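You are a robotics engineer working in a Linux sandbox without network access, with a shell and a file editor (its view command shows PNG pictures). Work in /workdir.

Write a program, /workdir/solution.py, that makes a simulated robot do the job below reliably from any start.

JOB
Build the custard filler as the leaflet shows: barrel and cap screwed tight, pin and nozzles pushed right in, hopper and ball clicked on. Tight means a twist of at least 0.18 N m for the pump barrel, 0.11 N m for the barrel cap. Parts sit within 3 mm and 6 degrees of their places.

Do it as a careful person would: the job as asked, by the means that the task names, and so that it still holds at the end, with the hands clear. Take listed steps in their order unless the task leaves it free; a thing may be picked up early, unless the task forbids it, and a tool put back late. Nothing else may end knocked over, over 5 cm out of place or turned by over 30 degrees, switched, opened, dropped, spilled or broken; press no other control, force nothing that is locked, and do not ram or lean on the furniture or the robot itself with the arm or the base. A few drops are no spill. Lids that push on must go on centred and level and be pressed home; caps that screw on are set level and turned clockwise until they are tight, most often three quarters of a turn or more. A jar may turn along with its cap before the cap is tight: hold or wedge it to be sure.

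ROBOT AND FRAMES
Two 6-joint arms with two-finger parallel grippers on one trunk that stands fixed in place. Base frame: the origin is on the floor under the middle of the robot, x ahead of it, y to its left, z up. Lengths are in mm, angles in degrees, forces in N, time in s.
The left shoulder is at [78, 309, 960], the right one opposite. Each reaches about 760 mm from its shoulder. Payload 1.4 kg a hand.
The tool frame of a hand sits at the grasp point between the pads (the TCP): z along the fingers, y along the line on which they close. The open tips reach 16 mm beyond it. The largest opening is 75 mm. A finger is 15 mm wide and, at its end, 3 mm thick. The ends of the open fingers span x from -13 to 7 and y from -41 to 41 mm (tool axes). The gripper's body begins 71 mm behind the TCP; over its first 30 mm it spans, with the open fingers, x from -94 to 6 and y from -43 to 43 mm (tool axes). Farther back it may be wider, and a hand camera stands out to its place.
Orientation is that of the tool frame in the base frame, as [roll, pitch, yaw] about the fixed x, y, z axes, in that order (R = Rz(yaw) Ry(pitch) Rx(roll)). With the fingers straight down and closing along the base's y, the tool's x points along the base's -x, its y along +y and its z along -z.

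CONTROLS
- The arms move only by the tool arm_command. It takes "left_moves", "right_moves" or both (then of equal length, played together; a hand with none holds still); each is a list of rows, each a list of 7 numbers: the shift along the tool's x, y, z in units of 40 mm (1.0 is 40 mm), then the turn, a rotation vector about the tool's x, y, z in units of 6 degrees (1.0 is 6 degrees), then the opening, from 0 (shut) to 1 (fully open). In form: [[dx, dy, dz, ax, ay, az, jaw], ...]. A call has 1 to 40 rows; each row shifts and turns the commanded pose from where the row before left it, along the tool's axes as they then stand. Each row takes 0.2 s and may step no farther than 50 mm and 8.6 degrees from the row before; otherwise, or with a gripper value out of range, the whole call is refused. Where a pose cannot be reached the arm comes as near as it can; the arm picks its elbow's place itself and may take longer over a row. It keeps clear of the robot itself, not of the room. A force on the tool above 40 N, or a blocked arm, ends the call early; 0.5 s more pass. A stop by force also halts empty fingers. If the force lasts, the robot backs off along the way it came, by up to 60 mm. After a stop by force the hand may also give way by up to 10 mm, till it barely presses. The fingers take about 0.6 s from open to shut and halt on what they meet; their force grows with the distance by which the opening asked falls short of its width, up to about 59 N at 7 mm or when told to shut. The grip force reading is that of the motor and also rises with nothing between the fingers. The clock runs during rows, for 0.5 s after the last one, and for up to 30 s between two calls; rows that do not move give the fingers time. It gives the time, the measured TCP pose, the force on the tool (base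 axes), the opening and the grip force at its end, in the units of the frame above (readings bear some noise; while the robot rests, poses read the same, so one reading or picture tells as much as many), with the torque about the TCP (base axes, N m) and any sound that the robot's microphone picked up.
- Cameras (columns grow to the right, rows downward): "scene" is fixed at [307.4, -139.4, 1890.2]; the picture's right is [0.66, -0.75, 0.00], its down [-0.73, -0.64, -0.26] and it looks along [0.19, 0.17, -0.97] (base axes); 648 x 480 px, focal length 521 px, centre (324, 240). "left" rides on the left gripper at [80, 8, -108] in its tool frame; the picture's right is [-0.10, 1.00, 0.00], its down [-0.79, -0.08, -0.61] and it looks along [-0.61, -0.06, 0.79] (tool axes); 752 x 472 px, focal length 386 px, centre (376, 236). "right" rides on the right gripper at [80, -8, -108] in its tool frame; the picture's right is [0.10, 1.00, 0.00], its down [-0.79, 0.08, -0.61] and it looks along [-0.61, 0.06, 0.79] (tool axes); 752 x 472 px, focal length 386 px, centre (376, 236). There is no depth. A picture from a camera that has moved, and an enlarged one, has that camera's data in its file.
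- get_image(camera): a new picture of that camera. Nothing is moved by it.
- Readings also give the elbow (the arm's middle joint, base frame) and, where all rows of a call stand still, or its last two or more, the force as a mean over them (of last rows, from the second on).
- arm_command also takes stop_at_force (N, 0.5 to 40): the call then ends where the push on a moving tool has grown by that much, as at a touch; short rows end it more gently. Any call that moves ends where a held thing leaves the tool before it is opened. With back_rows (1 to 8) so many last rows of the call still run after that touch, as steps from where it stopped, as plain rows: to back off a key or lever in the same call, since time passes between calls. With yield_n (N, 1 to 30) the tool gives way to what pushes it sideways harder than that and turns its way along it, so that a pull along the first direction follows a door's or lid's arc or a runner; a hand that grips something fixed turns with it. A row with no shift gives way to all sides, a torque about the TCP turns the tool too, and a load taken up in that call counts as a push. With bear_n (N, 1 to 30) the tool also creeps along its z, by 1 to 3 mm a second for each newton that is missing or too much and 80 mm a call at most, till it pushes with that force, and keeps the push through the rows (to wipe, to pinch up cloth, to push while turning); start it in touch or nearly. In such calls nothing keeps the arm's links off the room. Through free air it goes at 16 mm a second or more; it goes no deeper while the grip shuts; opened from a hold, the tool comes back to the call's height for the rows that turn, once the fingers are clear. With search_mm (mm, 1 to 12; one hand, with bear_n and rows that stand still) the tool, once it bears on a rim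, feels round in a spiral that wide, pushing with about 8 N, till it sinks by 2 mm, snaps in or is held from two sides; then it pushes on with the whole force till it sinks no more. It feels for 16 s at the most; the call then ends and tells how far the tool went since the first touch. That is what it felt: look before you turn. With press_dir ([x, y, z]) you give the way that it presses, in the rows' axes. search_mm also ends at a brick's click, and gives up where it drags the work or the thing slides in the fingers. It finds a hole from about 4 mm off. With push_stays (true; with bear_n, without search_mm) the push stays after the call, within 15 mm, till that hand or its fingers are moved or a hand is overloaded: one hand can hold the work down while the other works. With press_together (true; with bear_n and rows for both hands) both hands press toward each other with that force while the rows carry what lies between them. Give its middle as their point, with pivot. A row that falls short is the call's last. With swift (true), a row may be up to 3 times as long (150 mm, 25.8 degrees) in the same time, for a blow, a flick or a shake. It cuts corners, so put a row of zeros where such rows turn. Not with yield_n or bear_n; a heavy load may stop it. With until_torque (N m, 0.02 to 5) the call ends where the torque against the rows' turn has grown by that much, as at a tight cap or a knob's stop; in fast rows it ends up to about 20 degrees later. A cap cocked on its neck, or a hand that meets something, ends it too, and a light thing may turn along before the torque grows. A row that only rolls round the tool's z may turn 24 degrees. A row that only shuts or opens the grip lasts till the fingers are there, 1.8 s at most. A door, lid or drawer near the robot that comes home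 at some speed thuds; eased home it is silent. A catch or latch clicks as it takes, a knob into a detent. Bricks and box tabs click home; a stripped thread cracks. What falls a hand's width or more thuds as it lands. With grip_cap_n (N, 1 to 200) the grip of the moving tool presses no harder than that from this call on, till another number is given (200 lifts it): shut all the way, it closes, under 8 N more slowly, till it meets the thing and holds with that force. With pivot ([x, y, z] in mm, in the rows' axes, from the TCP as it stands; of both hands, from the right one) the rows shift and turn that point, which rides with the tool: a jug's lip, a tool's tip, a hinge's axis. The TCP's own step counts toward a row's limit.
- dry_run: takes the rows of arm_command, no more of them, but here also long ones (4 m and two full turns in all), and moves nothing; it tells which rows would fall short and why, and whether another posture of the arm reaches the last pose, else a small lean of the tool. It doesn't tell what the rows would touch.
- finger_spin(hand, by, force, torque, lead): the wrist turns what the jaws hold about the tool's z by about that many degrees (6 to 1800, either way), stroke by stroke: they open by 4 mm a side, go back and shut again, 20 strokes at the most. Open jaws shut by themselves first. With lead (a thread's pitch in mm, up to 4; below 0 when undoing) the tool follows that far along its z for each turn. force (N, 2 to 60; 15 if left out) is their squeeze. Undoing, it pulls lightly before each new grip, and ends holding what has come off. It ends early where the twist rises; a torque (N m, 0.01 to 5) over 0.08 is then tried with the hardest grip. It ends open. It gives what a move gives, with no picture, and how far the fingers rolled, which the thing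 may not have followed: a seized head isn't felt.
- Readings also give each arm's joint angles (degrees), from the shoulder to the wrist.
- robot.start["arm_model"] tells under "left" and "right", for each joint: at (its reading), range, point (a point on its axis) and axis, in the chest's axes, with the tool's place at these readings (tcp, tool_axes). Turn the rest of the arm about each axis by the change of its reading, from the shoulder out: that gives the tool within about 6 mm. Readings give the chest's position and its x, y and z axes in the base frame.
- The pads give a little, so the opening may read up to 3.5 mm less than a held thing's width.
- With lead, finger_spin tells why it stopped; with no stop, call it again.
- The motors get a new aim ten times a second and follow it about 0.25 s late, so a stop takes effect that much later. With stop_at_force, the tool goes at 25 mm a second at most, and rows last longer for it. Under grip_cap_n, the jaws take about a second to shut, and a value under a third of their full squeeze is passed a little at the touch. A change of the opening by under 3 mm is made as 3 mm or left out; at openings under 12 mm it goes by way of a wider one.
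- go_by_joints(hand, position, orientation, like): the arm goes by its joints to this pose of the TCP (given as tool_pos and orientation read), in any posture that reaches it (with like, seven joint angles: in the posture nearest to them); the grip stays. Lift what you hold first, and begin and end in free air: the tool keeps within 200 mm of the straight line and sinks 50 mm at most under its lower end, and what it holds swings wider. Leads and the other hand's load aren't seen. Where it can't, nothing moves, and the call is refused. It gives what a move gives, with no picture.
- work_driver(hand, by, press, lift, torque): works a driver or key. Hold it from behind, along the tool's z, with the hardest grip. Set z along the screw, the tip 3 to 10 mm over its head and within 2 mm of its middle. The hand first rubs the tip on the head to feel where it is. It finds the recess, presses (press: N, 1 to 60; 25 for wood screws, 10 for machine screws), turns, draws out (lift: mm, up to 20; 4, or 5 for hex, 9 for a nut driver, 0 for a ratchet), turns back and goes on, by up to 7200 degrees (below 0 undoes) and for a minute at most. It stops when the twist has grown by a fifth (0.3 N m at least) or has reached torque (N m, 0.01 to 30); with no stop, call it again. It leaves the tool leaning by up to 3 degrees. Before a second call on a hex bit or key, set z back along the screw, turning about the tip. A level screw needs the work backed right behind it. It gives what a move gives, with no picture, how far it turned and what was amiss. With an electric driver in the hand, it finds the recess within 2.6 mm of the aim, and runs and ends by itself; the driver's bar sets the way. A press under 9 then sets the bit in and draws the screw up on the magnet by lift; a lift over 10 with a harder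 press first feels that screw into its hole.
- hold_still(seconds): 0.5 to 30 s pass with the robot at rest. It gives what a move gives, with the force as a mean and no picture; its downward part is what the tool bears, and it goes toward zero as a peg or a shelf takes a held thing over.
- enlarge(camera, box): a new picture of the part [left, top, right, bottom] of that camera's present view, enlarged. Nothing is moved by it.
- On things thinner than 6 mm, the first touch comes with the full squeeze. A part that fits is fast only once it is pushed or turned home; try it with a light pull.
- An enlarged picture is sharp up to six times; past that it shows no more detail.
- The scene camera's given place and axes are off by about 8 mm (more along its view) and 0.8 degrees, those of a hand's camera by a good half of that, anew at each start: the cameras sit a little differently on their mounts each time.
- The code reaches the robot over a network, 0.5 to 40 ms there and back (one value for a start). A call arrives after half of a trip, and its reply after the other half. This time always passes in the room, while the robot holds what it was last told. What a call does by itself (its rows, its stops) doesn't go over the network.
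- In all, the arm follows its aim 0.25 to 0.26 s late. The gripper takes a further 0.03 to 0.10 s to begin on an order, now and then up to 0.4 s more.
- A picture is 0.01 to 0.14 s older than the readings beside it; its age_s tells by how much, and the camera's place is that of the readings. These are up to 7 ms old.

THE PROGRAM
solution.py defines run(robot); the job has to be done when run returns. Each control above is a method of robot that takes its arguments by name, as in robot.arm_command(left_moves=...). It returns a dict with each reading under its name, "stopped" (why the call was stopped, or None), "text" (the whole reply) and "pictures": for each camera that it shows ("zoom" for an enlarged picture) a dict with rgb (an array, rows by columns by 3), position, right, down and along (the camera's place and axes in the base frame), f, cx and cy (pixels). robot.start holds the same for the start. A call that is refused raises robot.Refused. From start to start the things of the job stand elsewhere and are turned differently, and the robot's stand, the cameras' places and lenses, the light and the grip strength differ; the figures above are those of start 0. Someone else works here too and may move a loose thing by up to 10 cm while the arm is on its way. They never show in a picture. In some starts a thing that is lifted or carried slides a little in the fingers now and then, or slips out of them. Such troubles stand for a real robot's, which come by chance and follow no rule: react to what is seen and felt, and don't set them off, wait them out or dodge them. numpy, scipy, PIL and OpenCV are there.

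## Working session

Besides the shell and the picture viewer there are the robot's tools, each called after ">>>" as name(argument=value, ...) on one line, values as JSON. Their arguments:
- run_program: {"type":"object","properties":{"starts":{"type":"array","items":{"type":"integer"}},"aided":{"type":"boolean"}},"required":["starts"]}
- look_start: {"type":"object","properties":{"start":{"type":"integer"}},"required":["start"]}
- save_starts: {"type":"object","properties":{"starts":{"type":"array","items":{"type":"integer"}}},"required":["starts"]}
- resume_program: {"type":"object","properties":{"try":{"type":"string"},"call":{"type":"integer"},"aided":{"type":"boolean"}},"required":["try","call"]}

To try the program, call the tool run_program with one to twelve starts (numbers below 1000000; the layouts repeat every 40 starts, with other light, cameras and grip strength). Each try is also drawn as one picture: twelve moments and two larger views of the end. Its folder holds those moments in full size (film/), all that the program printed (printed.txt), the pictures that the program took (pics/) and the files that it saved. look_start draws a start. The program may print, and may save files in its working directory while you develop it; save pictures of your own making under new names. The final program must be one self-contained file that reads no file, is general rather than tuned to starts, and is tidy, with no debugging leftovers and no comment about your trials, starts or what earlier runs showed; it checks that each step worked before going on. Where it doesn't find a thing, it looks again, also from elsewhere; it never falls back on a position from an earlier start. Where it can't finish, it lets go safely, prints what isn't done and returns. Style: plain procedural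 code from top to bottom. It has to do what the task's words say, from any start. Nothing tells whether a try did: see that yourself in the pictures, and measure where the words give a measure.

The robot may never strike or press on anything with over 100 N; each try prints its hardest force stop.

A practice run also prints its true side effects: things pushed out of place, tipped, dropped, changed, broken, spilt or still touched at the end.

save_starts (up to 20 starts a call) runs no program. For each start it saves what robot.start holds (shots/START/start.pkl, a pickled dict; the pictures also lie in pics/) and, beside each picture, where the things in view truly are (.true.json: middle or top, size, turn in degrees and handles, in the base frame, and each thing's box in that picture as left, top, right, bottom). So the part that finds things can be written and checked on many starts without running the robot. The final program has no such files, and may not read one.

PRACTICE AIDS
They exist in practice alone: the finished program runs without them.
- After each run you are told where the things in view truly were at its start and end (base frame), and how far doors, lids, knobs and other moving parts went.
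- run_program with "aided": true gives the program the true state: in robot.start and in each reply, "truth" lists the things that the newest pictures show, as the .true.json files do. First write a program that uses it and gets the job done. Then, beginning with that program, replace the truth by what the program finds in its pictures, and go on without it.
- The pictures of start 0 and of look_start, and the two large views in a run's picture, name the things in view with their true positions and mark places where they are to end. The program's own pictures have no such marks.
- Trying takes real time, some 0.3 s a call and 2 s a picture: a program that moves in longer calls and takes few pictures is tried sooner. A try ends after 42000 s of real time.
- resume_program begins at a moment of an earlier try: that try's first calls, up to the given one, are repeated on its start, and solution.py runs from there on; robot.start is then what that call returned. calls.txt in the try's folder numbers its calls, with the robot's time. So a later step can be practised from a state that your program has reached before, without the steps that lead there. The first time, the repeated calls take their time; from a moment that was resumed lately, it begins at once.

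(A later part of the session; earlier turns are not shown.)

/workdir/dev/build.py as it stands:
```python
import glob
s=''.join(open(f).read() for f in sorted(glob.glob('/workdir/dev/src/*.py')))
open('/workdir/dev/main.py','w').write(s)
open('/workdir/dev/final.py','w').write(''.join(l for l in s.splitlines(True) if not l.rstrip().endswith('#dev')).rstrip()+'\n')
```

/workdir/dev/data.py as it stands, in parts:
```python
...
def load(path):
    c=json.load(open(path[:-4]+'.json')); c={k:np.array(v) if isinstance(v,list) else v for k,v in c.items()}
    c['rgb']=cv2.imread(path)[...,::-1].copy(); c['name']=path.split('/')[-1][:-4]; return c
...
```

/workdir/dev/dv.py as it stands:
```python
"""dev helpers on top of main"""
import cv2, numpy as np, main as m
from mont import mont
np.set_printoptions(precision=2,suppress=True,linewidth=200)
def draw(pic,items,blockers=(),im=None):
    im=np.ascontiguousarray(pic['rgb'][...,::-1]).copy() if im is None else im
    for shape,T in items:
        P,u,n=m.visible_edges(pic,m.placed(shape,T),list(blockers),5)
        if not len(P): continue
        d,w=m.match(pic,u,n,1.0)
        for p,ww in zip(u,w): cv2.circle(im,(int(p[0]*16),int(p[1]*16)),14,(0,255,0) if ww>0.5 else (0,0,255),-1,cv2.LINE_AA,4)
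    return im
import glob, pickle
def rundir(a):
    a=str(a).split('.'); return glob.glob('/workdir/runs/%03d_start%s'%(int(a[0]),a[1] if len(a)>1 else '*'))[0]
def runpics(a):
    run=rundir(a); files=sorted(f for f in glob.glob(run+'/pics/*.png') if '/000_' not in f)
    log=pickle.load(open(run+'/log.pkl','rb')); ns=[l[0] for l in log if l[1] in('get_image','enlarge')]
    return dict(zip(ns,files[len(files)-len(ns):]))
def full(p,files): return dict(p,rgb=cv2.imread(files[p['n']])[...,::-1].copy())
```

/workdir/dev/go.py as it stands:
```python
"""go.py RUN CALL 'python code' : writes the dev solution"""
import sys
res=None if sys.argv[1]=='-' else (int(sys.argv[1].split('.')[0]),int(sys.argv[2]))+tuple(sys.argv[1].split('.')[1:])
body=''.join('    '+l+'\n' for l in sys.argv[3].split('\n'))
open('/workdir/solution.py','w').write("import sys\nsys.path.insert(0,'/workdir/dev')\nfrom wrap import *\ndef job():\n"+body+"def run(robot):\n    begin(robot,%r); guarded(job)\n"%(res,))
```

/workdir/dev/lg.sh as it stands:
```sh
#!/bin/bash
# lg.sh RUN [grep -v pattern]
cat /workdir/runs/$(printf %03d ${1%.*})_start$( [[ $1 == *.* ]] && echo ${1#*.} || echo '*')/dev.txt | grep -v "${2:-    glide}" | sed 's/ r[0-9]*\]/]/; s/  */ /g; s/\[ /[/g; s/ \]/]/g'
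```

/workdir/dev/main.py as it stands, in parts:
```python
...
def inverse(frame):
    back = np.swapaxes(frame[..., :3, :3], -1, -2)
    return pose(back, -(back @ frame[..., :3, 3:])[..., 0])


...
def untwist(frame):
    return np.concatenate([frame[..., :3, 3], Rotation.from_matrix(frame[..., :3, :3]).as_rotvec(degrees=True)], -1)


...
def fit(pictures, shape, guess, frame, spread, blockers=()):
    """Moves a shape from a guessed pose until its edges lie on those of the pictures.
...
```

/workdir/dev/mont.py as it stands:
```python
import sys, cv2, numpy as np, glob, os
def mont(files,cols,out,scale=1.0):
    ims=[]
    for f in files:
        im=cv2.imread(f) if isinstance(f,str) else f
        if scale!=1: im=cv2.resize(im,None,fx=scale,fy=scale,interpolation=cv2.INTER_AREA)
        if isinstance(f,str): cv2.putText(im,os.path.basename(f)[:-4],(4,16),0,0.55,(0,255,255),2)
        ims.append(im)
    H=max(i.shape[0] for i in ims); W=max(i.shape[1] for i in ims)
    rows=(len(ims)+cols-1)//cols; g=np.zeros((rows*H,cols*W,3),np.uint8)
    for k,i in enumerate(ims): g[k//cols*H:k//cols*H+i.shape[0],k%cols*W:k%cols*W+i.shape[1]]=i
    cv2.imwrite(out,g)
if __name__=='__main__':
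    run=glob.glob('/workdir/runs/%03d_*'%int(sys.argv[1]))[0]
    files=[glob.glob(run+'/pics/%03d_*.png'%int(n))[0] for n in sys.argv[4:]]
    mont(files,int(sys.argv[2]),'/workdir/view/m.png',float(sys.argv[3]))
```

```bash
cd /workdir/dev; cat src/g_handling.py
```

```text
# ---------------------------------------------------------------- taking parts up

def find_again(hand, name, pictures):
    """Seeks a part that is not where it was: near that place, from farther off too, and then all over the board."""
    place = carried(world['loose'].pop(name), kind(name)['middle'])
    for view in (None, (330, 20), (330, 30, 35), (330, 30, -35)):
        tool = view and viewpoint(hand, place, *view)
        if tool is not None:
            world['unseen'] = placed([box(-110, 110, -110, 110, -50, 70)], shift(place))
            travel(hand, tool)
            world['unseen'] = []
            pictures = pictures + [snap(hand)]
        at, worth = search(pictures, name, place)
        if worth > 0.6:
            world['loose'][name] = at
            return
    if survey([name]):
        raise Trouble('the %s is not to be found' % name)


def locate(hand, name):
    """Takes a close look at a loose part. Tells whether it still stands about where it was thought to."""
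    part, others, guess = kind(name), things([name]), world['loose'][name]
    picture = snap(hand)
    for wide, slope in ((5, 2 if part['axis'] is Y else 0.4), (8, 7)):
        spread = [wide, wide, wide / 2, slope, slope, 0 if part['axis'] is Z else wide / 2]
        at, quality = fit([picture], part['shape'], guess, shift(carried(guess, part['middle'])), spread, others)
        if quality > 0.45:
            break
    else:
        find_again(hand, name, [picture])
        return False
    if name == 'handle':
        ends = [at, at @ shift([117.3, 0, 0]) @ turn(Z, 180)]
        at = max(ends, key=lambda end: fit([picture], part['shape'][1:], end, end, [0.7] * 3 + [0] * 3,
                                           placed(part['shape'][:1], end))[1])
    world['loose'][name] = at
    return length(at[:3, 3] - guess[:3, 3]) < 15


def grasp(hand, name, at, tool):
    """Shuts the fingers on a part, which should be at a pose for which the tool was to be at another."""
    arm, part = arms[hand], kind(name)
    log('pick miss', untwist(inverse(tool) @ tool_of(hand)).round(1))  #dev
    shut_jaw(hand, part['squeeze'])
    log('gap', arm['gap'], 'for', part['width'], untwist(inverse(tool) @ tool_of(hand)).round(1))  #dev
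    off_centre = carried(inverse(tool_of(hand)) @ tool, FINGERTIP)[1]
    arm.update(held=name, grip=shift(-off_centre * Y) @ inverse(tool_of(hand)) @ at)
    return holding(hand)


def holding(hand):
    """Whether the fingers stand as far apart as the part in them is wide."""
    width = kind(arms[hand]['held'])['width']
    return max(width - 4.5, 0.25 * width) < arms[hand]['gap'] < width + 3


def pick(name, goal):
    """Takes a part up. Gives the hand, where the part is to go, and whether that is its seat."""
    part = kind(name)
    for _ in range(7):
        hand, hold, world['loose'][name], end, seated = plan(name, goal)
        if arms[hand]['aim_known']:
            open_jaw(hand, part['width'] + 18)
        travel(hand, shift(40 * Z) @ world['loose'][name] @ hold)
        settle(hand, shift(32 * Z) @ world['loose'][name] @ hold)
        if not locate(hand, name):
            continue
        settle(hand, shift(24 * Z) @ world['loose'][name] @ hold)
        if not locate(hand, name):
            continue
        at = world['loose'][name]
        glide(hand, at @ hold, 40)
        if grasp(hand, name, at, at @ hold):
            glide(hand, shift(25 * Z) @ tool_of(hand))
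            if see_held(hand, [snap(hand, held_points(hand))], things([name])):
                del world['loose'][name]
                return hand, end, seated
            glide(hand, shift(2 * Z) @ at @ hold)
        open_jaw(hand, part['width'] + 18)
        glide(hand, shift(35 * Z) @ at @ hold)
    raise Trouble('the %s cannot be taken up' % name)


def held_pose(hand):
    return tool_of(hand) @ arms[hand]['grip']


def held_points(hand):
    skin = carried(tool_of(hand), load_of(hand))
    return np.vstack([skin + 12, skin - 12])


def see_held(hand, pictures, blockers):
    """Measures how the part sits in the fingers. Tells whether it is there."""
    arm, best = arms[hand], (None, 0)
    pinch = tool_of(hand) @ shift([-2, 0, 10])
    for spread in ([1, 0.6, 1, 0.7, 2, 0.7], [4, 1, 4, 2, 7, 2], [7, 1.5, 7, 4, 16, 4]):
        result = fit(pictures, kind(arm['held'])['shape'], held_pose(hand), pinch, spread, blockers)
        best = result if result[1] > best[1] + 0.04 else best
        if best[1] > 0.52:
            break
    if best[1] > 0.38:
        arm['grip'] = inverse(tool_of(hand)) @ best[0]
    return best[1] > 0.38 and holding(hand)


def let_go(hand, way=-Z):
    """Opens the fingers and draws them back against a direction."""
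    open_jaw(hand, kind(arms[hand]['held'])['width'] + 10)
    glide(hand, shift(-30 * way) @ tool_of(hand), 50)


def set_down(hand, place):
    """Sets the held part down on the board."""
    arm, tool = arms[hand], place @ inverse(arms[hand]['grip'])
    travel(hand, shift(30 * Z) @ tool)
    glide(hand, shift(-4 * Z) @ tool, 35)
    world['loose'][arm['held']] = held_pose(hand)
    let_go(hand)


# ---------------------------------------------------------------- putting parts in

def assembly(without=None):
    """The shape of the parts that are fitted."""
    return [solid for name, seat in world['fitted'].items() if name != without
            for solid in placed(kind(name)['shape'], world['body'] @ seat)]


def seat_of(name):
    """A part's seat in the body's frame, shifted with the part that it goes into or onto."""
    part, mouth = kind(name), SEATS[name] - kind(name)['entry'] * kind(name)['way']
    moved = world['fitted'][part['mate']] @ inverse(shift(SEATS[part['mate']])) if part['mate'] else np.eye(4)
    return shift(SEATS[name] + carried(moved, mouth) - mouth)


def way_of(name):
    return world['body'][:3, :3] @ kind(name)['way']


def look(hand, name, wide=1.5):
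    """Measures the body, the mate and the held part from close by a part's seat. Gives an enlarged picture."""
    part, arm = kind(name), arms[hand]
    mouth = world['body'] @ shift(SEATS[name] - part['entry'] * part['way'])
    held = placed(part['shape'], held_pose(hand)) if arm['held'] else []
    points = corners(mouth[:3, 3], 35)
    pictures = [snap(hand), snap(hand, np.vstack([points, held_points(hand)]) if held else points)]
    for count, spread in ((1, wide), (2, 1)):
        world['body'], _ = fit(pictures[:count], BODY, world['body'], mouth, [spread] * 3 + [spread / 4] * 3,
                               held + assembly())
    body, mate = placed(BODY, world['body']), part['mate']
    if mate:
        at, quality = fit(pictures, kind(mate)['shape'], world['body'] @ world['fitted'][mate], mouth,
                          [1.2, 1.2, 0.5, 0.8, 0.8, 0.4], held + body + assembly(mate))
        if quality > 0.4:
            world['fitted'][mate] = inverse(world['body']) @ at
    if held and not see_held(hand, pictures[1:], body + assembly(name)):
        raise Trouble('the %s has left the fingers' % name)
    log('look', name, misfit(hand, name).round(1) if held else '', mate and (seat_of(name)[:3, 3] - SEATS[name]).round(1))  #dev
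    return pictures[1]


def come_near(hand, name, tool):
    """Goes to a pose near a part's seat, given in the body's frame, after a look from farther off."""
    for back in (45, 20, 0):
        off = shift(back * (backward(world['body'] @ tool) + 0.5 * Z)) @ world['body'] @ tool
        joints = joints_for(hand, off)
        if room_in_joints(joints) > 3 and clearance(hand, [joints], arms[hand]['gap'], things(), load_of(hand))[0] > 8:
            break
    travel(hand, off)
    look(hand, name, 5)
    travel(hand, world['body'] @ tool)


def misfit(hand, name):
    """The shift and turn of the held part from its seat."""
    return untwist(inverse(world['body'] @ seat_of(name)) @ held_pose(hand))


def short_of(hand, name):
    """How far the held part still has to go along its way."""
    return -misfit(hand, name)[:3] @ kind(name)['way']


def off_line(hand, name):
    return length(np.cross(misfit(hand, name)[:3], kind(name)['way']))


def tool_before(hand, name, back):
    """The tool's pose when the held part is that far from its seat. Once well in, it heads for the plain seat."""
    part = kind(name)
    seat = seat_of(name) if back > part['entry'] - 20 else shift(SEATS[name])
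    return world['body'] @ shift(-back * part['way']) @ seat @ inverse(arms[hand]['grip'])


def sideways(hand, name):
    """The direction across a part's way in which the camera judges distances worst, and the one square to it."""
    across = np.cross(held_pose(hand)[:3, 3] - eye_of(hand)[:3, 3], way_of(name))
    return np.cross(way_of(name), across) / length(across), across / length(across)


def rock(hand, name, force):
    """Pushes the held part lightly along its way and moves it round, so that it slips in."""
    angles, sizes = np.arange(20) * np.pi / 3, np.r_[np.linspace(0.7, 1.7, 15), 1.3, 0.9, 0.5, 0, 0]
    round_and_round = np.c_[np.sin(angles), 0.7 * np.sin(angles - np.minimum(angles, np.pi / 2))] * sizes[:, None]
    push(hand, tool_before(hand, name, short_of(hand, name)), held_pose(hand)[:3, 3],
         force * way_of(name) + round_and_round @ sideways(hand, name))
    log('rock', misfit(hand, name).round(1))  #dev


def enter(hand, name):
    """Steers the held part by sight into the mouth of its seat. Where it sticks, it tries again a little aside."""
    arm, part, upright = arms[hand], kind(name), kind(name)['way'][2] != 0
    inside = max(part['entry'] - 4, part['drop'] + 2)
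    for aside in (0, 0, 1.2, -1.2, 0, 2.4, -2.4, 0, 3.5, -3.5):
        offset = shift(aside * sideways(hand, name)[0])
        for _ in range(4):
            settle(hand, offset @ tool_before(hand, name, part['entry'] + 10), way_of(name))
            look(hand, name)
            error = untwist(inverse(offset @ tool_before(hand, name, short_of(hand, name)) @ arm['grip']) @ held_pose(hand))
            if length(error[:3]) < (3 if upright else 1.2) and length(error[3:]) < 2 and short_of(hand, name) > part['entry'] + 6:
                break
        if upright:
            trim(hand, arm['grip'][:3, 3], (offset @ tool_before(hand, name, part['entry']) @ arm['grip'])[:3, 3])
            lower = (part['entry'] - 7 - short_of(hand, name)) / levers(hand, held_pose(hand)[:3, 3])[0][1, 2]
            lead = (arm['lag'][0] + arm['lag'][1]) / 2 + lower * np.array([[0.3], [0.6], [0.8], [1], [1]])
            play(hand, resting(hand) + lead * np.eye(6)[1])
        else:
            glide(hand, offset @ tool_before(hand, name, part['entry'] - 8), 14)
        log('dip', aside, misfit(hand, name).round(1), 'inside', inside)  #dev
        if short_of(hand, name) > inside:
            rock(hand, name, 2.5)
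        look(hand, name)
        if short_of(hand, name) < inside and off_line(hand, name) < 3.5:
            return
        glide(hand, shift((short_of(hand, name) - part['entry'] - 16) * way_of(name)) @ tool_of(hand), 40)
    raise Trouble('the %s does not go into its seat' % name)


def feed(hand, name):
    """Moves the held part on along its way, a little at a time, until it is at its depth or sticks."""
    part = kind(name)
    for _ in range(8):
        if short_of(hand, name) < part['drop'] + 1.5:
            return
        back = max(short_of(hand, name) - 14, part['drop'] - 1)
        glide(hand, tool_before(hand, name, back), 35)
        log('feed', round(back, 1), misfit(hand, name).round(1), arms[hand]['force'])  #dev
        if short_of(hand, name) > back + 4:
            rock(hand, name, 3.5)
            if short_of(hand, name) > back + 4:
                return


def see_seated(hand, name):
    """Measures where a part that has been let go sits on the body."""
    part, close = kind(name), look(hand, name, 2)
    guess = world['body'] @ seat_of(name)
    at, quality = fit([close], part['shape'], guess, guess @ shift(part['middle']), [1.5, 1.5, 3, 2, 2, 1],
                      placed(BODY, world['body']) + assembly(name))
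    log('SEATED', name, round(quality, 2), untwist(inverse(guess) @ at).round(1))  #dev
    return inverse(world['body']) @ at


def bring(name):
    """Takes a part up and feeds it into its seat. Gives the hand that holds it there."""
    seated = False
    while not seated:
        goal = world['body'] @ shift(SEATS[name])
        hand, end, seated = pick(name, goal)
        if not seated:
            set_down(hand, end)
    arms[hand]['grip'] = arms[hand]['grip'] @ inverse(end) @ goal
    come_near(hand, name, inverse(world['body']) @ tool_before(hand, name, kind(name)['entry'] + 20))
    enter(hand, name)
    feed(hand, name)
    save('fed ' + name)  #dev
    return hand


def put_in(name):
    hand = bring(name)
    let_go(hand, way_of(name))
    world['fitted'][name] = shift(SEATS[name])
    world['fitted'][name] = see_seated(hand, name)
    truth()  #dev
    save(name)  #dev
```

```bash
cd /workdir/dev; python3 - <<'EOF'
s=open('go.py').read()
s=s.replace('from wrap import *\\ndef job','from wrap import *\\nfrom main import *\\nfrom wrap import log\\ndef job')
open('go.py','w').write(s)
EOF
python3 build.py
python3 go.py 21 226 "
name='barrel'
let_go('left')
world['fitted'][name]=shift(SEATS[name])
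hand,holds=plan_strokes(name)
log(hand,len(holds))
open_jaw(hand,54)
come_near(hand,name,shift(SEATS[name])@shift(20*Z)@holds[0])
save('near')
for sq in [10]*7+[20,40,60]:
    seat=see_seated(hand,name)
    seat=shift([70,0,seat[2,3]])
    at=world['body']@seat
    glide(hand,at@holds[0],40)
    KIT[name]['squeeze']=sq
    grasp(hand,name,at,at@holds[0])
    a=arms[hand]; t0=tool_of(hand); f0=a['force']; q0=a['torque']
    r,_=follow(hand,joints_for(hand,shift(-4*Z)@at@holds[1:]))
    log('stroke',sq,'z',seat[2,3].round(1),'miss',untwist(inverse(at@holds[-1])@tool_of(hand)).round(1),'dz',(tool_of(hand)[2,3]-t0[2,3]).round(1),'lag',(a['aim']-a['read']).round(2),'F',a['force'],'T',q0,a['torque'])
    play(hand,[resting(hand)])
    open_jaw(hand,54)
    follow(hand,joints_for(hand,shift(1*Z)@at@holds[::-1]))
    truth()
    save('stroke')
see_seated(hand,name)
"; cat ../solution.py | head -8; ls view | head -50; ls ../start0/pics
```

```text
import sys
sys.path.insert(0,'/workdir/dev')
from wrap import *
from main import *
from wrap import log
def job():
    
    name='barrel'
000_left.json
000_left.png
000_right.json
000_right.png
000_scene.json
000_scene.pngls: cannot access 'view': No such file or directory
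```

>>> resume_program(try="021_start0", call=226, aided=true)

```text
start 0: the program ran to its end; ended at 335 s after 26 calls; force stops 0; side effects: cf barrel is still touched; picture: runs/023_start0/film.png
truly, at the start (base frame, mm): filler body middle [510.0, 40.0, 855.0], turned -91.0 degrees; valve cone middle [428.0, 288.0, 764.0], turned -91.0 degrees; seal ring middle [429.0, 448.0, 763.0], turned -91.0 degrees; valve cone middle [427.0, 228.0, 764.0], turned -91.0 degrees; seal ring middle [428.0, 363.0, 763.0], turned -91.0 degrees; return spring middle [558.0, -153.0, 767.0], turned -91.0 degrees; piston middle [517.0, 258.0, 788.0], turned -91.0 degrees; dose collar middle [558.0, -223.0, 759.0], turned -91.0 degrees; pump handle middle [642.0, -334.0, 776.0], turned -91.0 degrees; pivot pin middle [460.0, -307.0, 772.0], turned -91.0 degrees; drip catcher middle [643.0, -184.0, 761.0], turned -91.0 degrees; filling nozzle middle [458.0, -162.0, 772.0], turned -91.0 degrees; filling nozzle middle [458.0, -232.0, 772.0], turned -91.0 degrees; hopper top middle [628.0, 276.0, 767.0], turned -91.0 degrees; pump barrel middle [519.0, 438.0, 789.0], turned -91.0 degrees; barrel cap middle [518.0, 348.0, 761.0], turned -91.0 degrees
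truly, at the end (base frame, mm): filler body middle [510.0, 40.0, 855.0], turned -91.0 degrees; valve cone middle [554.0, -27.0, 834.0], turned -27.0 degrees; seal ring middle [554.0, -28.0, 818.0], turned -153.0 degrees; valve cone middle [556.0, 122.0, 834.0], turned -97.0 degrees; seal ring middle [556.0, 122.0, 818.0], turned -163.0 degrees; piston middle [517.0, 258.0, 788.0], turned -91.0 degrees; dose collar middle [558.0, -223.0, 759.0], turned -91.0 degrees; pump handle middle [642.0, -334.0, 776.0], turned -91.0 degrees; pivot pin middle [460.0, -306.0, 772.0], turned -91.0 degrees; drip catcher middle [643.0, -184.0, 761.0], turned -91.0 degrees; filling nozzle middle [458.0, -162.0, 772.0], turned -91.0 degrees; filling nozzle middle [458.0, -232.0, 772.0], turned -91.0 degrees; hopper top middle [628.0, 277.0, 767.0], turned -91.0 degrees; pump barrel middle [555.0, -28.0, 864.0], turned 64.0 degrees; barrel cap middle [518.0, 348.0, 761.0], turned -91.0 degrees; ball grip middle [557.0, -298.0, 767.0], turned -91.0 degrees
    raise LinAlgError("Matrix is not positive definite")
numpy.linalg.LinAlgError: Matrix is not positive definite
```

```bash
cd /workdir/dev; ./lg.sh 23 "    glide"; cat show.py; ls /workdir; ls /workdir/view 2>/dev/null | head -30
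```

```text
[228 290s] right 19
[233 303s] fit body [232] q 0.36 d [-2.7 11.5 -11.4 3.1 -1.9 -1.5]
[233 303s] fit body [232, 233] q 0.29 d [1.8 -0.9 1.1 -0.2 -0.3 -0.2]
[233 303s] look barrel None
[234 305s] STATE near
[236 305s] fit body [235] q 0.17 d [1.4 2.2 1.5 -0.6 -0.4 -0.2]
[236 305s] fit body [235, 236] q 0.12 d [-0.3 1.3 0.4 -0. -0.5 0.]
[236 305s] look barrel None
[236 305s] fit barrel [236] q 0.08 d [1.1 1.8 2.2 1.2 3. 0.8]
[236 305s] SEATED barrel 0.08 [-0.6 2.5 2.6 1.2 3. 0.8]
[237 307s] pick miss [-3.7 7.7 -2.7 -1.3 -0.1 1.4]
[238 310s] gap 42.9 for 44 [-0.4 11.8 0.3 -2.3 0.3 2.4]
[239 314s] stroke 10 z 71.7 miss [3.9 -12.2 0.7 1.8 1. -0.2] dz -4.0 lag [0.84 1.36 -1.48 -1.97 -0.1 -0.69] F [-5.4 -6.2 0.8] T [0.09 -0.07 -0.01] [0.6 -0.1 0.07]
[242 321s] TRUTH body [510.0, 40.0, 855.0] -91.0 [('valve cone', [69.0, 0.0, 82.0], 0), ('valve cone', [-80.0, -0.0, 82.0], 0), ('seal ring', [70.0, 0.0, 66.0], 0), ('seal ring', [-80.0, -0.0, 66.0], 0), ('pump barrel', [70.0, 1.0, 113.0], 0)]
[242 321s] STATE stroke
[244 321s] fit body [243] q 0.36 d [0.7 -4. -0.7 1.7 -0.7 -0.2]
[244 321s] fit body [243, 244] q 0.22 d [1.3 -1. -0.9 0. -0.2 -0.3]
[244 321s] look barrel None
[244 321s] fit barrel [244] q 0.23 d [-1. 3.9 -3.8 0.6 -0.6 -0.8]
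[244 321s] SEATED barrel 0.23 [-0.7 4.3 -2.1 0.6 -0.6 -0.8]
[245 322s] pick miss [-0.7 7.7 2.4 -1.6 -0.1 1.8]
[246 325s] gap 42.4 for 44 [2.3 10.1 3.9 -1.8 0.1 2.1]
[247 329s] stroke 10 z 65.6 miss [5.4 -8. 4.6 1. 0.8 0.7] dz -3.5 lag [0.94 0.78 -1.14 -1.22 0.37 -1.19] F [-6.7 -7. 0.5] T [0.1 0.06 -0.06] [0.61 -0.12 0.09]
[250 335s] TRUTH body [510.0, 40.0, 855.0] -91.0 [('valve cone', [69.0, 0.0, 82.0], 0), ('valve cone', [-80.0, -0.0, 82.0], 0), ('seal ring', [70.0, 0.0, 66.0], 0), ('seal ring', [-80.0, -0.0, 66.0], 0), ('pump barrel', [70.0, 1.0, 112.0], 0)]
[250 335s] STATE stroke
[252 335s] fit body [251] q 0.09 d [-0.2 -1.8 -2. 0.1 -0.2 0.2]
[252 335s] fit body [251, 252] q 0.08 d [-3.2 -1.3 -5.8 -0.1 0.1 0.1]
[252 335s] look barrel None
[252 335s] Traceback (most recent call last):
 File "/workdir/dev/wrap.py", line 64, in guarded
 try: f()
 ~^^
 File "solution.py", line 17, in job
 seat=see_seated(hand,name)
 File "/workdir/dev/main.py", line 1348, in see_seated
 at, quality = fit([close], part['shape'], guess, guess @ shift(part['middle']), [1.5, 1.5, 3, 2, 2, 1],
 ~~~^^^^^^^^^^^^^^^^^^^^^^^^^^^^^^^^^^^^^^^^^^^^^^^^^^^^^^^^^^^^^^^^^^^^^^^^^^^^^^^^^^^^^^
 placed(BODY, world['body']) + assembly(name))
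 ^^^^^^^^^^^^^^^^^^^^^^^^^^^^^^^^^^^^^^^^^^^^^
 File "/workdir/dev/wrap.py", line 30, in fit2
 at,q=fit(pictures,shape,guess,frame,spread,blockers)
 ~~~^^^^^^^^^^^^^^^^^^^^^^^^^^^^^^^^^^^^^^^^^^^^
 File "/workdir/dev/main.py", line 390, in fit
 scatter = np.linalg.cholesky(np.linalg.inv(metric * 6 / blur ** 2 + 3 * np.eye(6)))
 r = gufunc(a, signature=signature)
 raise LinAlgError("Matrix is not positive definite")
numpy.linalg.LinAlgError: Matrix is not positive definite

"""show.py RUN COLS SCALE n1 n2 ... : pictures with the fits drawn"""
from dv import *
import sys,glob,pickle,os
run=rundir(sys.argv[1])
F=pickle.load(open(run+'/fits.pkl','rb')); ims=[]
files=sorted(f for f in glob.glob(run+'/pics/*.png') if '/000_' not in f)
log=pickle.load(open(run+'/log.pkl','rb')); ns=[l[0] for l in log if l[1] in('get_image','enlarge')]
files=dict(zip(ns,files[len(files)-len(ns):]))
for a in sys.argv[4:]:
    n=int(a.rstrip('r')); im=cv2.imread(files[n]); last={}
    for pics,name,shape,guess,frame,spread,bl,at,q in F:
        for p in pics:
            if p['n']==n and name!='other': last[name,tuple((at[:3,3]/25).round())]=(dict(p,rgb=im[...,::-1].copy()),shape,at,bl)
    if not a.endswith('r'):
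        for p,shape,at,bl in last.values(): im=draw(p,[(shape,at)],bl,im)
    if im.shape[1]==752: im=im[::-1,::-1].copy()
    cv2.putText(im,str(n),(4,20),0,0.7,(0,255,255),2); ims.append(im)
mont(ims,int(sys.argv[2]),'/workdir/view/m.png',float(sys.argv[3]))
dev
pics
runs
shots
solution.py
start0
view
leaf.png
m.png
m0.png
m1.png
```

View /workdir/runs/023_start0/film.png

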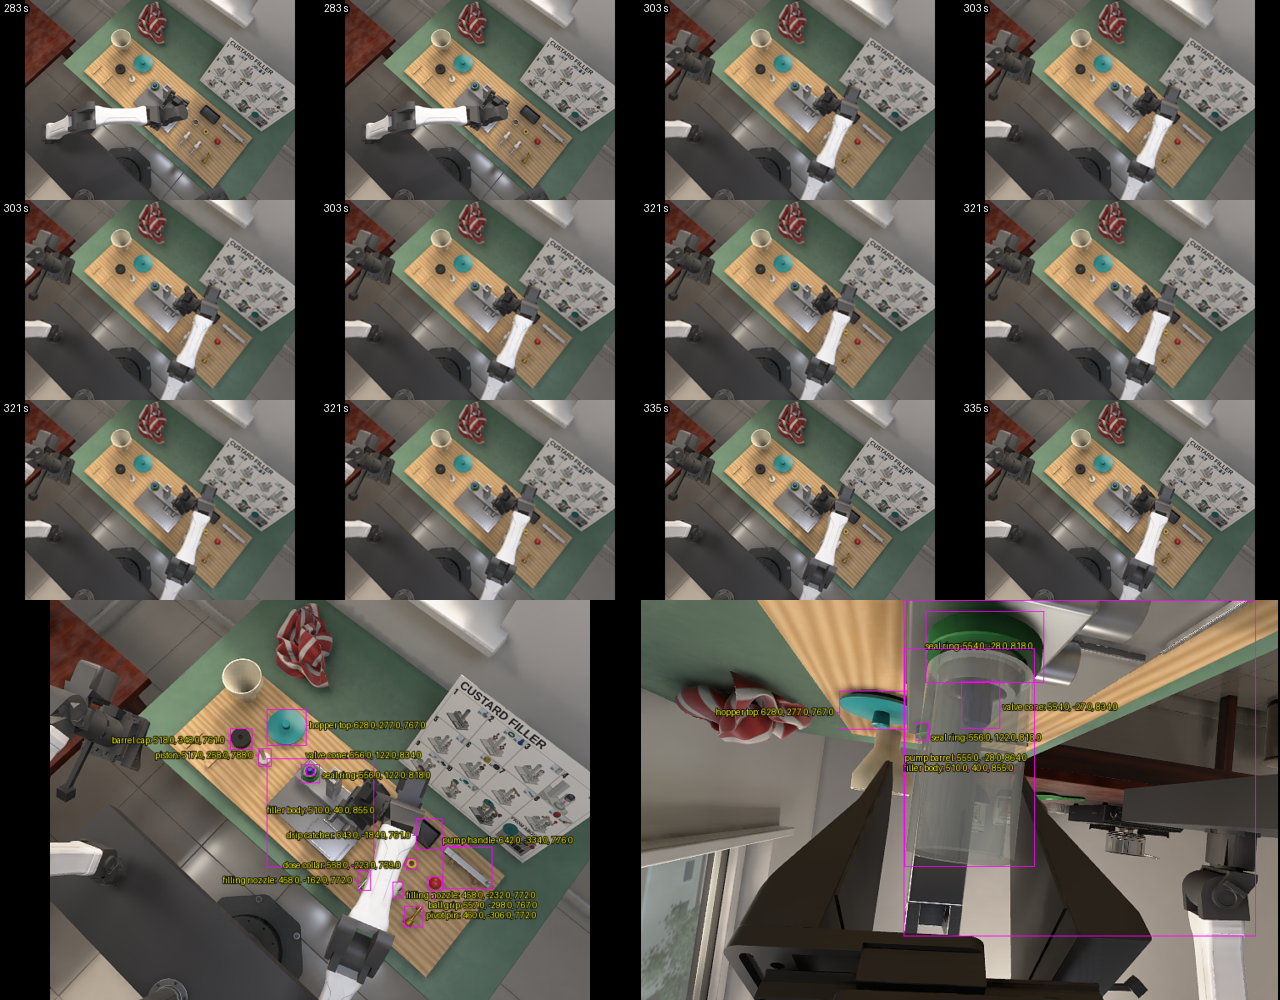

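```bash
cd /workdir/dev; python3 show.py 23 2 0.9 232 233 235 243; cat dv.py
```

```text
"""dev helpers on top of main"""
import cv2, numpy as np, main as m
from mont import mont
np.set_printoptions(precision=2,suppress=True,linewidth=200)
def draw(pic,items,blockers=(),im=None):
    im=np.ascontiguousarray(pic['rgb'][...,::-1]).copy() if im is None else im
    for shape,T in items:
        P,u,n=m.visible_edges(pic,m.placed(shape,T),list(blockers),5)
        if not len(P): continue
        d,w=m.match(pic,u,n,1.0)
        for p,ww in zip(u,w): cv2.circle(im,(int(p[0]*16),int(p[1]*16)),14,(0,255,0) if ww>0.5 else (0,0,255),-1,cv2.LINE_AA,4)
    return im
import glob, pickle
def rundir(a):
    a=str(a).split('.'); return glob.glob('/workdir/runs/%03d_start%s'%(int(a[0]),a[1] if len(a)>1 else '*'))[0]
def runpics(a):
    run=rundir(a); files=sorted(f for f in glob.glob(run+'/pics/*.png') if '/000_' not in f)
    log=pickle.load(open(run+'/log.pkl','rb')); ns=[l[0] for l in log if l[1] in('get_image','enlarge')]
    return dict(zip(ns,files[len(files)-len(ns):]))
def full(p,files): return dict(p,rgb=cv2.imread(files[p['n']])[...,::-1].copy())
```

View /workdir/view/m.png

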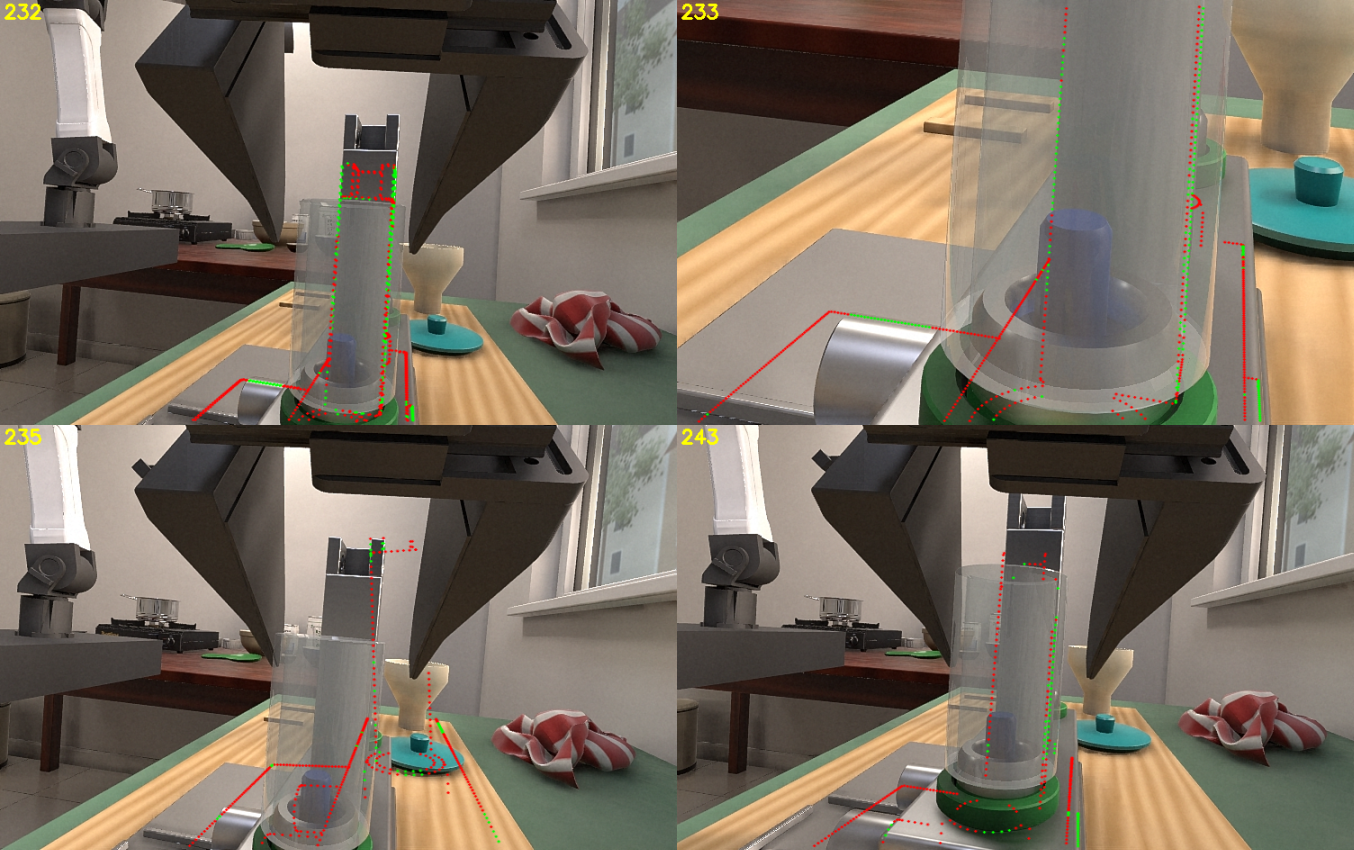

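```bash
cd /workdir/dev; cat > t1.py <<'EOF'
from dv import *
from main import *
files=runpics(23); F=pickle.load(open(rundir(23)+'/fits.pkl','rb'))
pics,name,shape,guess,frame,spread,bl,at,q=F[0]
p=full(pics[0],files); ims=[]
ims.append(draw(p,[(shape,guess)],bl)[::-1,::-1].copy())
for w in (3,5,8,12):
    a,q=fit([p],shape,guess,frame,[w]*3+[w/4]*3,bl); print(w,q,untwist(inverse(frame)@a@inverse(guess)@frame))
    ims.append(draw(p,[(shape,a)],bl)[::-1,::-1].copy())
mont(ims[:4],2,'/workdir/view/m.png',0.9)
w,a=pickle.load(open(rundir(23)+'/state_234.pkl','rb'))
print(a['right']['joints'],a['right']['offsets'],a['left']['offsets'])
w,a=pickle.load(open(rundir(21)+'/state_226.pkl','rb'))
print(untwist(inverse(w['board'])@w['body']))
EOF
python3 t1.py
```

```text
3 0.3437723011656551 [-0.29  5.81 -2.64 -0.59 -0.15 -0.32]
5 0.35752911547549676 [ -2.67  11.53 -11.44   3.13  -1.88  -1.48]
8 0.37814024051591855 [ -3.09  11.79 -12.26   3.23  -2.37  -1.42]
12 0.3760790448730651 [ -3.4   12.   -18.37   3.21  -2.03  -1.36]
[ 18.33  64.6   34.4   65.91  40.19 -66.91] [-1.05  0.31  0.11  2.44  0.5  -1.24] [-0.41  0.39 -0.42  0.65 -1.98 -0.35]
[-5.06  1.75  4.99 -0.61  0.07  0.9 ]
```

View /workdir/view/m.png

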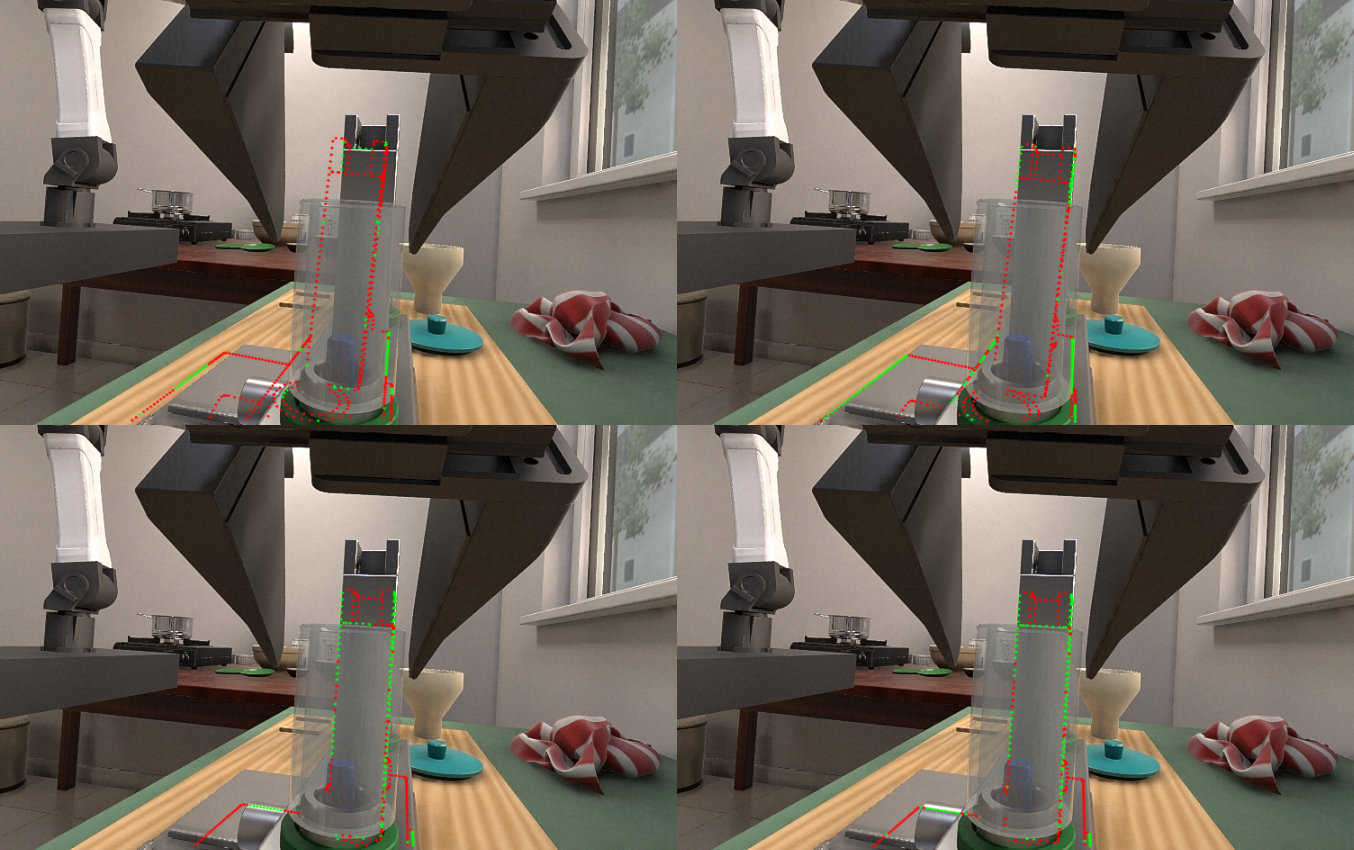

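```bash
cd /workdir/dev; python3 go.py - 0 "
m.survey=lambda *a: []
get_ready()
save('ready')
rng=np.random.default_rng(1); data=[]
for hand in SIDE:
    cands=[]
    for k in range(4000):
        tool=viewpoint(hand,carried(world['body'],[0,-20,90]),rng.uniform(230,330),rng.uniform(0,80),rng.uniform(-75,75),rng.uniform(-60,60))
        if tool is not None and length(carried(tool,arms[hand]['mount'][:3,3])-world['body'][:3,3])<420: cands.append(tool)
        if len(cands)>=300: break
    J=joints_for(hand,np.array(cands)); pick_=[0]
    for k in range(21): pick_.append(int(length(J[:,None]-J[pick_]).min(1).argmax()))
    cur=arms[hand]['joints']
    while pick_:
        k=min(pick_,key=lambda k:length(J[k]-cur)); pick_.remove(k); cur=J[k]
        try: travel(hand,cands[k])
        except Trouble as e: log(e); continue
        play(hand,[arms[hand]['aim']]*2)
        p=snap(hand); a=arms[hand]
        data.append(dict(hand=hand,n=p['n'],f=p['f'],cx=p['cx'],cy=p['cy'],read=a['read'],joints=a['joints'],aim=a['aim'],gap=a['gap']))
pickle.dump((data,arms,{k:world[k] for k in ('body','board')}),open('cal.pkl','wb'))
"
```

```text
(no output)
```

>>> run_program(starts=[0,4,7])

```text
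start 0: the program ran to its end; ended at 276 s after 195 calls; force stops 0; side effects: none; picture: runs/024_start0/film.png
truly, at the start (base frame, mm): filler body middle [510.0, 40.0, 855.0], turned -91.0 degrees; valve cone middle [428.0, 288.0, 764.0], turned -91.0 degrees; seal ring middle [429.0, 448.0, 763.0], turned -91.0 degrees; valve cone middle [427.0, 228.0, 764.0], turned -91.0 degrees; seal ring middle [428.0, 363.0, 763.0], turned -91.0 degrees; return spring middle [558.0, -153.0, 767.0], turned -91.0 degrees; piston middle [517.0, 258.0, 788.0], turned -91.0 degrees; dose collar middle [558.0, -223.0, 759.0], turned -91.0 degrees; pump handle middle [642.0, -334.0, 776.0], turned -91.0 degrees; pivot pin middle [460.0, -307.0, 772.0], turned -91.0 degrees; drip catcher middle [643.0, -184.0, 761.0], turned -91.0 degrees; filling nozzle middle [458.0, -162.0, 772.0], turned -91.0 degrees; filling nozzle middle [458.0, -232.0, 772.0], turned -91.0 degrees; hopper top middle [628.0, 276.0, 767.0], turned -91.0 degrees; pump barrel middle [519.0, 438.0, 789.0], turned -91.0 degrees; barrel cap middle [518.0, 348.0, 761.0], turned -91.0 degrees
truly, at the end (base frame, mm): filler body middle [510.0, 40.0, 855.0], turned -91.0 degrees; valve cone middle [428.0, 288.0, 764.0], turned -91.0 degrees; seal ring middle [429.0, 448.0, 763.0], turned -91.0 degrees; valve cone middle [427.0, 228.0, 764.0], turned -91.0 degrees; seal ring middle [428.0, 363.0, 763.0], turned -91.0 degrees; return spring middle [558.0, -153.0, 767.0], turned -91.0 degrees; piston middle [517.0, 258.0, 788.0], turned -91.0 degrees; dose collar middle [558.0, -223.0, 759.0], turned -91.0 degrees; pump handle middle [642.0, -334.0, 776.0], turned -91.0 degrees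; pivot pin middle [460.0, -307.0, 772.0], turned -91.0 degrees; drip catcher middle [643.0, -184.0, 761.0], turned -91.0 degrees; filling nozzle middle [458.0, -162.0, 772.0], turned -91.0 degrees; filling nozzle middle [458.0, -232.0, 772.0], turned -91.0 degrees; hopper top middle [628.0, 276.0, 767.0], turned -91.0 degrees; pump barrel middle [519.0, 438.0, 789.0], turned -91.0 degrees; barrel cap middle [518.0, 348.0, 761.0], turned -91.0 degrees

start 4: the program ran to its end; ended at 254 s after 183 calls; force stops 0; side effects: none; picture: runs/024_start4/film.png
truly, at the start (base frame, mm): filler body middle [392.0, -331.0, 855.0], turned -137.0 degrees; valve cone middle [513.0, -99.0, 764.0], turned -137.0 degrees; seal ring middle [629.0, 11.0, 763.0], turned -137.0 degrees; valve cone middle [470.0, -141.0, 764.0], turned -137.0 degrees; seal ring middle [568.0, -48.0, 763.0], turned -137.0 degrees; return spring middle [287.0, -500.0, 767.0], turned -137.0 degrees; piston middle [553.0, -185.0, 788.0], turned -137.0 degrees; dose collar middle [236.0, -548.0, 759.0], turned -137.0 degrees; pump handle middle [214.0, -686.0, 776.0], turned -137.0 degrees; pivot pin middle [107.0, -536.0, 772.0], turned -137.0 degrees; drip catcher middle [323.0, -582.0, 761.0], turned -137.0 degrees; filling nozzle middle [211.0, -434.0, 772.0], turned -137.0 degrees; filling nozzle middle [160.0, -483.0, 772.0], turned -137.0 degrees; hopper top middle [643.0, -252.0, 767.0], turned -137.0 degrees; pump barrel middle [684.0, -62.0, 789.0], turned -137.0 degrees; barrel cap middle [619.0, -124.0, 761.0], turned -137.0 degrees
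truly, at the end (base frame, mm): filler body middle [392.0, -331.0, 855.0], turned -137.0 degrees; valve cone middle [513.0, -99.0, 764.0], turned -137.0 degrees; seal ring middle [629.0, 11.0, 763.0], turned -137.0 degrees; valve cone middle [470.0, -141.0, 764.0], turned -137.0 degrees; seal ring middle [568.0, -48.0, 763.0], turned -137.0 degrees; return spring middle [287.0, -500.0, 767.0], turned -137.0 degrees; piston middle [553.0, -185.0, 788.0], turned -137.0 degrees; dose collar middle [236.0, -548.0, 759.0], turned -137.0 degrees; pump handle middle [214.0, -686.0, 776.0], turned -137.0 degrees; pivot pin middle [107.0, -536.0, 772.0], turned -137.0 degrees; drip catcher middle [323.0, -582.0, 761.0], turned -137.0 degrees; filling nozzle middle [211.0, -434.0, 772.0], turned -137.0 degrees; filling nozzle middle [160.0, -483.0, 772.0], turned -137.0 degrees; hopper top middle [643.0, -252.0, 767.0], turned -137.0 degrees; pump barrel middle [684.0, -62.0, 789.0], turned -137.0 degrees; barrel cap middle [619.0, -124.0, 761.0], turned -137.0 degrees

start 7: the program ran to its end; ended at 272 s after 195 calls; force stops 0; side effects: none; picture: runs/024_start7/film.png
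truly, at the start (base frame, mm): filler body middle [512.0, -61.0, 855.0], turned -90.0 degrees; valve cone middle [425.0, 186.0, 764.0], turned -90.0 degrees; seal ring middle [424.0, 346.0, 763.0], turned -90.0 degrees; valve cone middle [425.0, 126.0, 764.0], turned -90.0 degrees; seal ring middle [424.0, 261.0, 763.0], turned -90.0 degrees; return spring middle [563.0, -253.0, 767.0], turned -90.0 degrees; piston middle [515.0, 156.0, 788.0], turned -90.0 degrees; dose collar middle [563.0, -323.0, 759.0], turned -90.0 degrees; pump handle middle [649.0, -433.0, 776.0], turned -90.0 degrees; pivot pin middle [467.0, -409.0, 772.0], turned -90.0 degrees; drip catcher middle [648.0, -283.0, 761.0], turned -90.0 degrees; filling nozzle middle [463.0, -264.0, 772.0], turned -90.0 degrees; filling nozzle middle [463.0, -334.0, 772.0], turned -90.0 degrees; hopper top middle [625.0, 177.0, 767.0], turned -90.0 degrees; pump barrel middle [514.0, 336.0, 789.0], turned -90.0 degrees; barrel cap middle [514.0, 246.0, 761.0], turned -90.0 degrees
truly, at the end (base frame, mm): filler body middle [512.0, -61.0, 855.0], turned -90.0 degrees; valve cone middle [425.0, 186.0, 764.0], turned -90.0 degrees; seal ring middle [424.0, 346.0, 763.0], turned -90.0 degrees; valve cone middle [425.0, 126.0, 764.0], turned -90.0 degrees; seal ring middle [424.0, 261.0, 763.0], turned -90.0 degrees; return spring middle [563.0, -253.0, 767.0], turned -90.0 degrees; piston middle [515.0, 156.0, 788.0], turned -90.0 degrees; dose collar middle [563.0, -323.0, 759.0], turned -90.0 degrees; pump handle middle [649.0, -433.0, 776.0], turned -90.0 degrees; pivot pin middle [467.0, -409.0, 772.0], turned -90.0 degrees; drip catcher middle [648.0, -283.0, 761.0], turned -90.0 degrees; filling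 nozzle middle [463.0, -264.0, 772.0], turned -90.0 degrees; filling nozzle middle [463.0, -334.0, 772.0], turned -90.0 degrees; hopper top middle [625.0, 177.0, 767.0], turned -90.0 degrees; pump barrel middle [514.0, 336.0, 789.0], turned -90.0 degrees; barrel cap middle [514.0, 246.0, 761.0], turned -90.0 degrees
```

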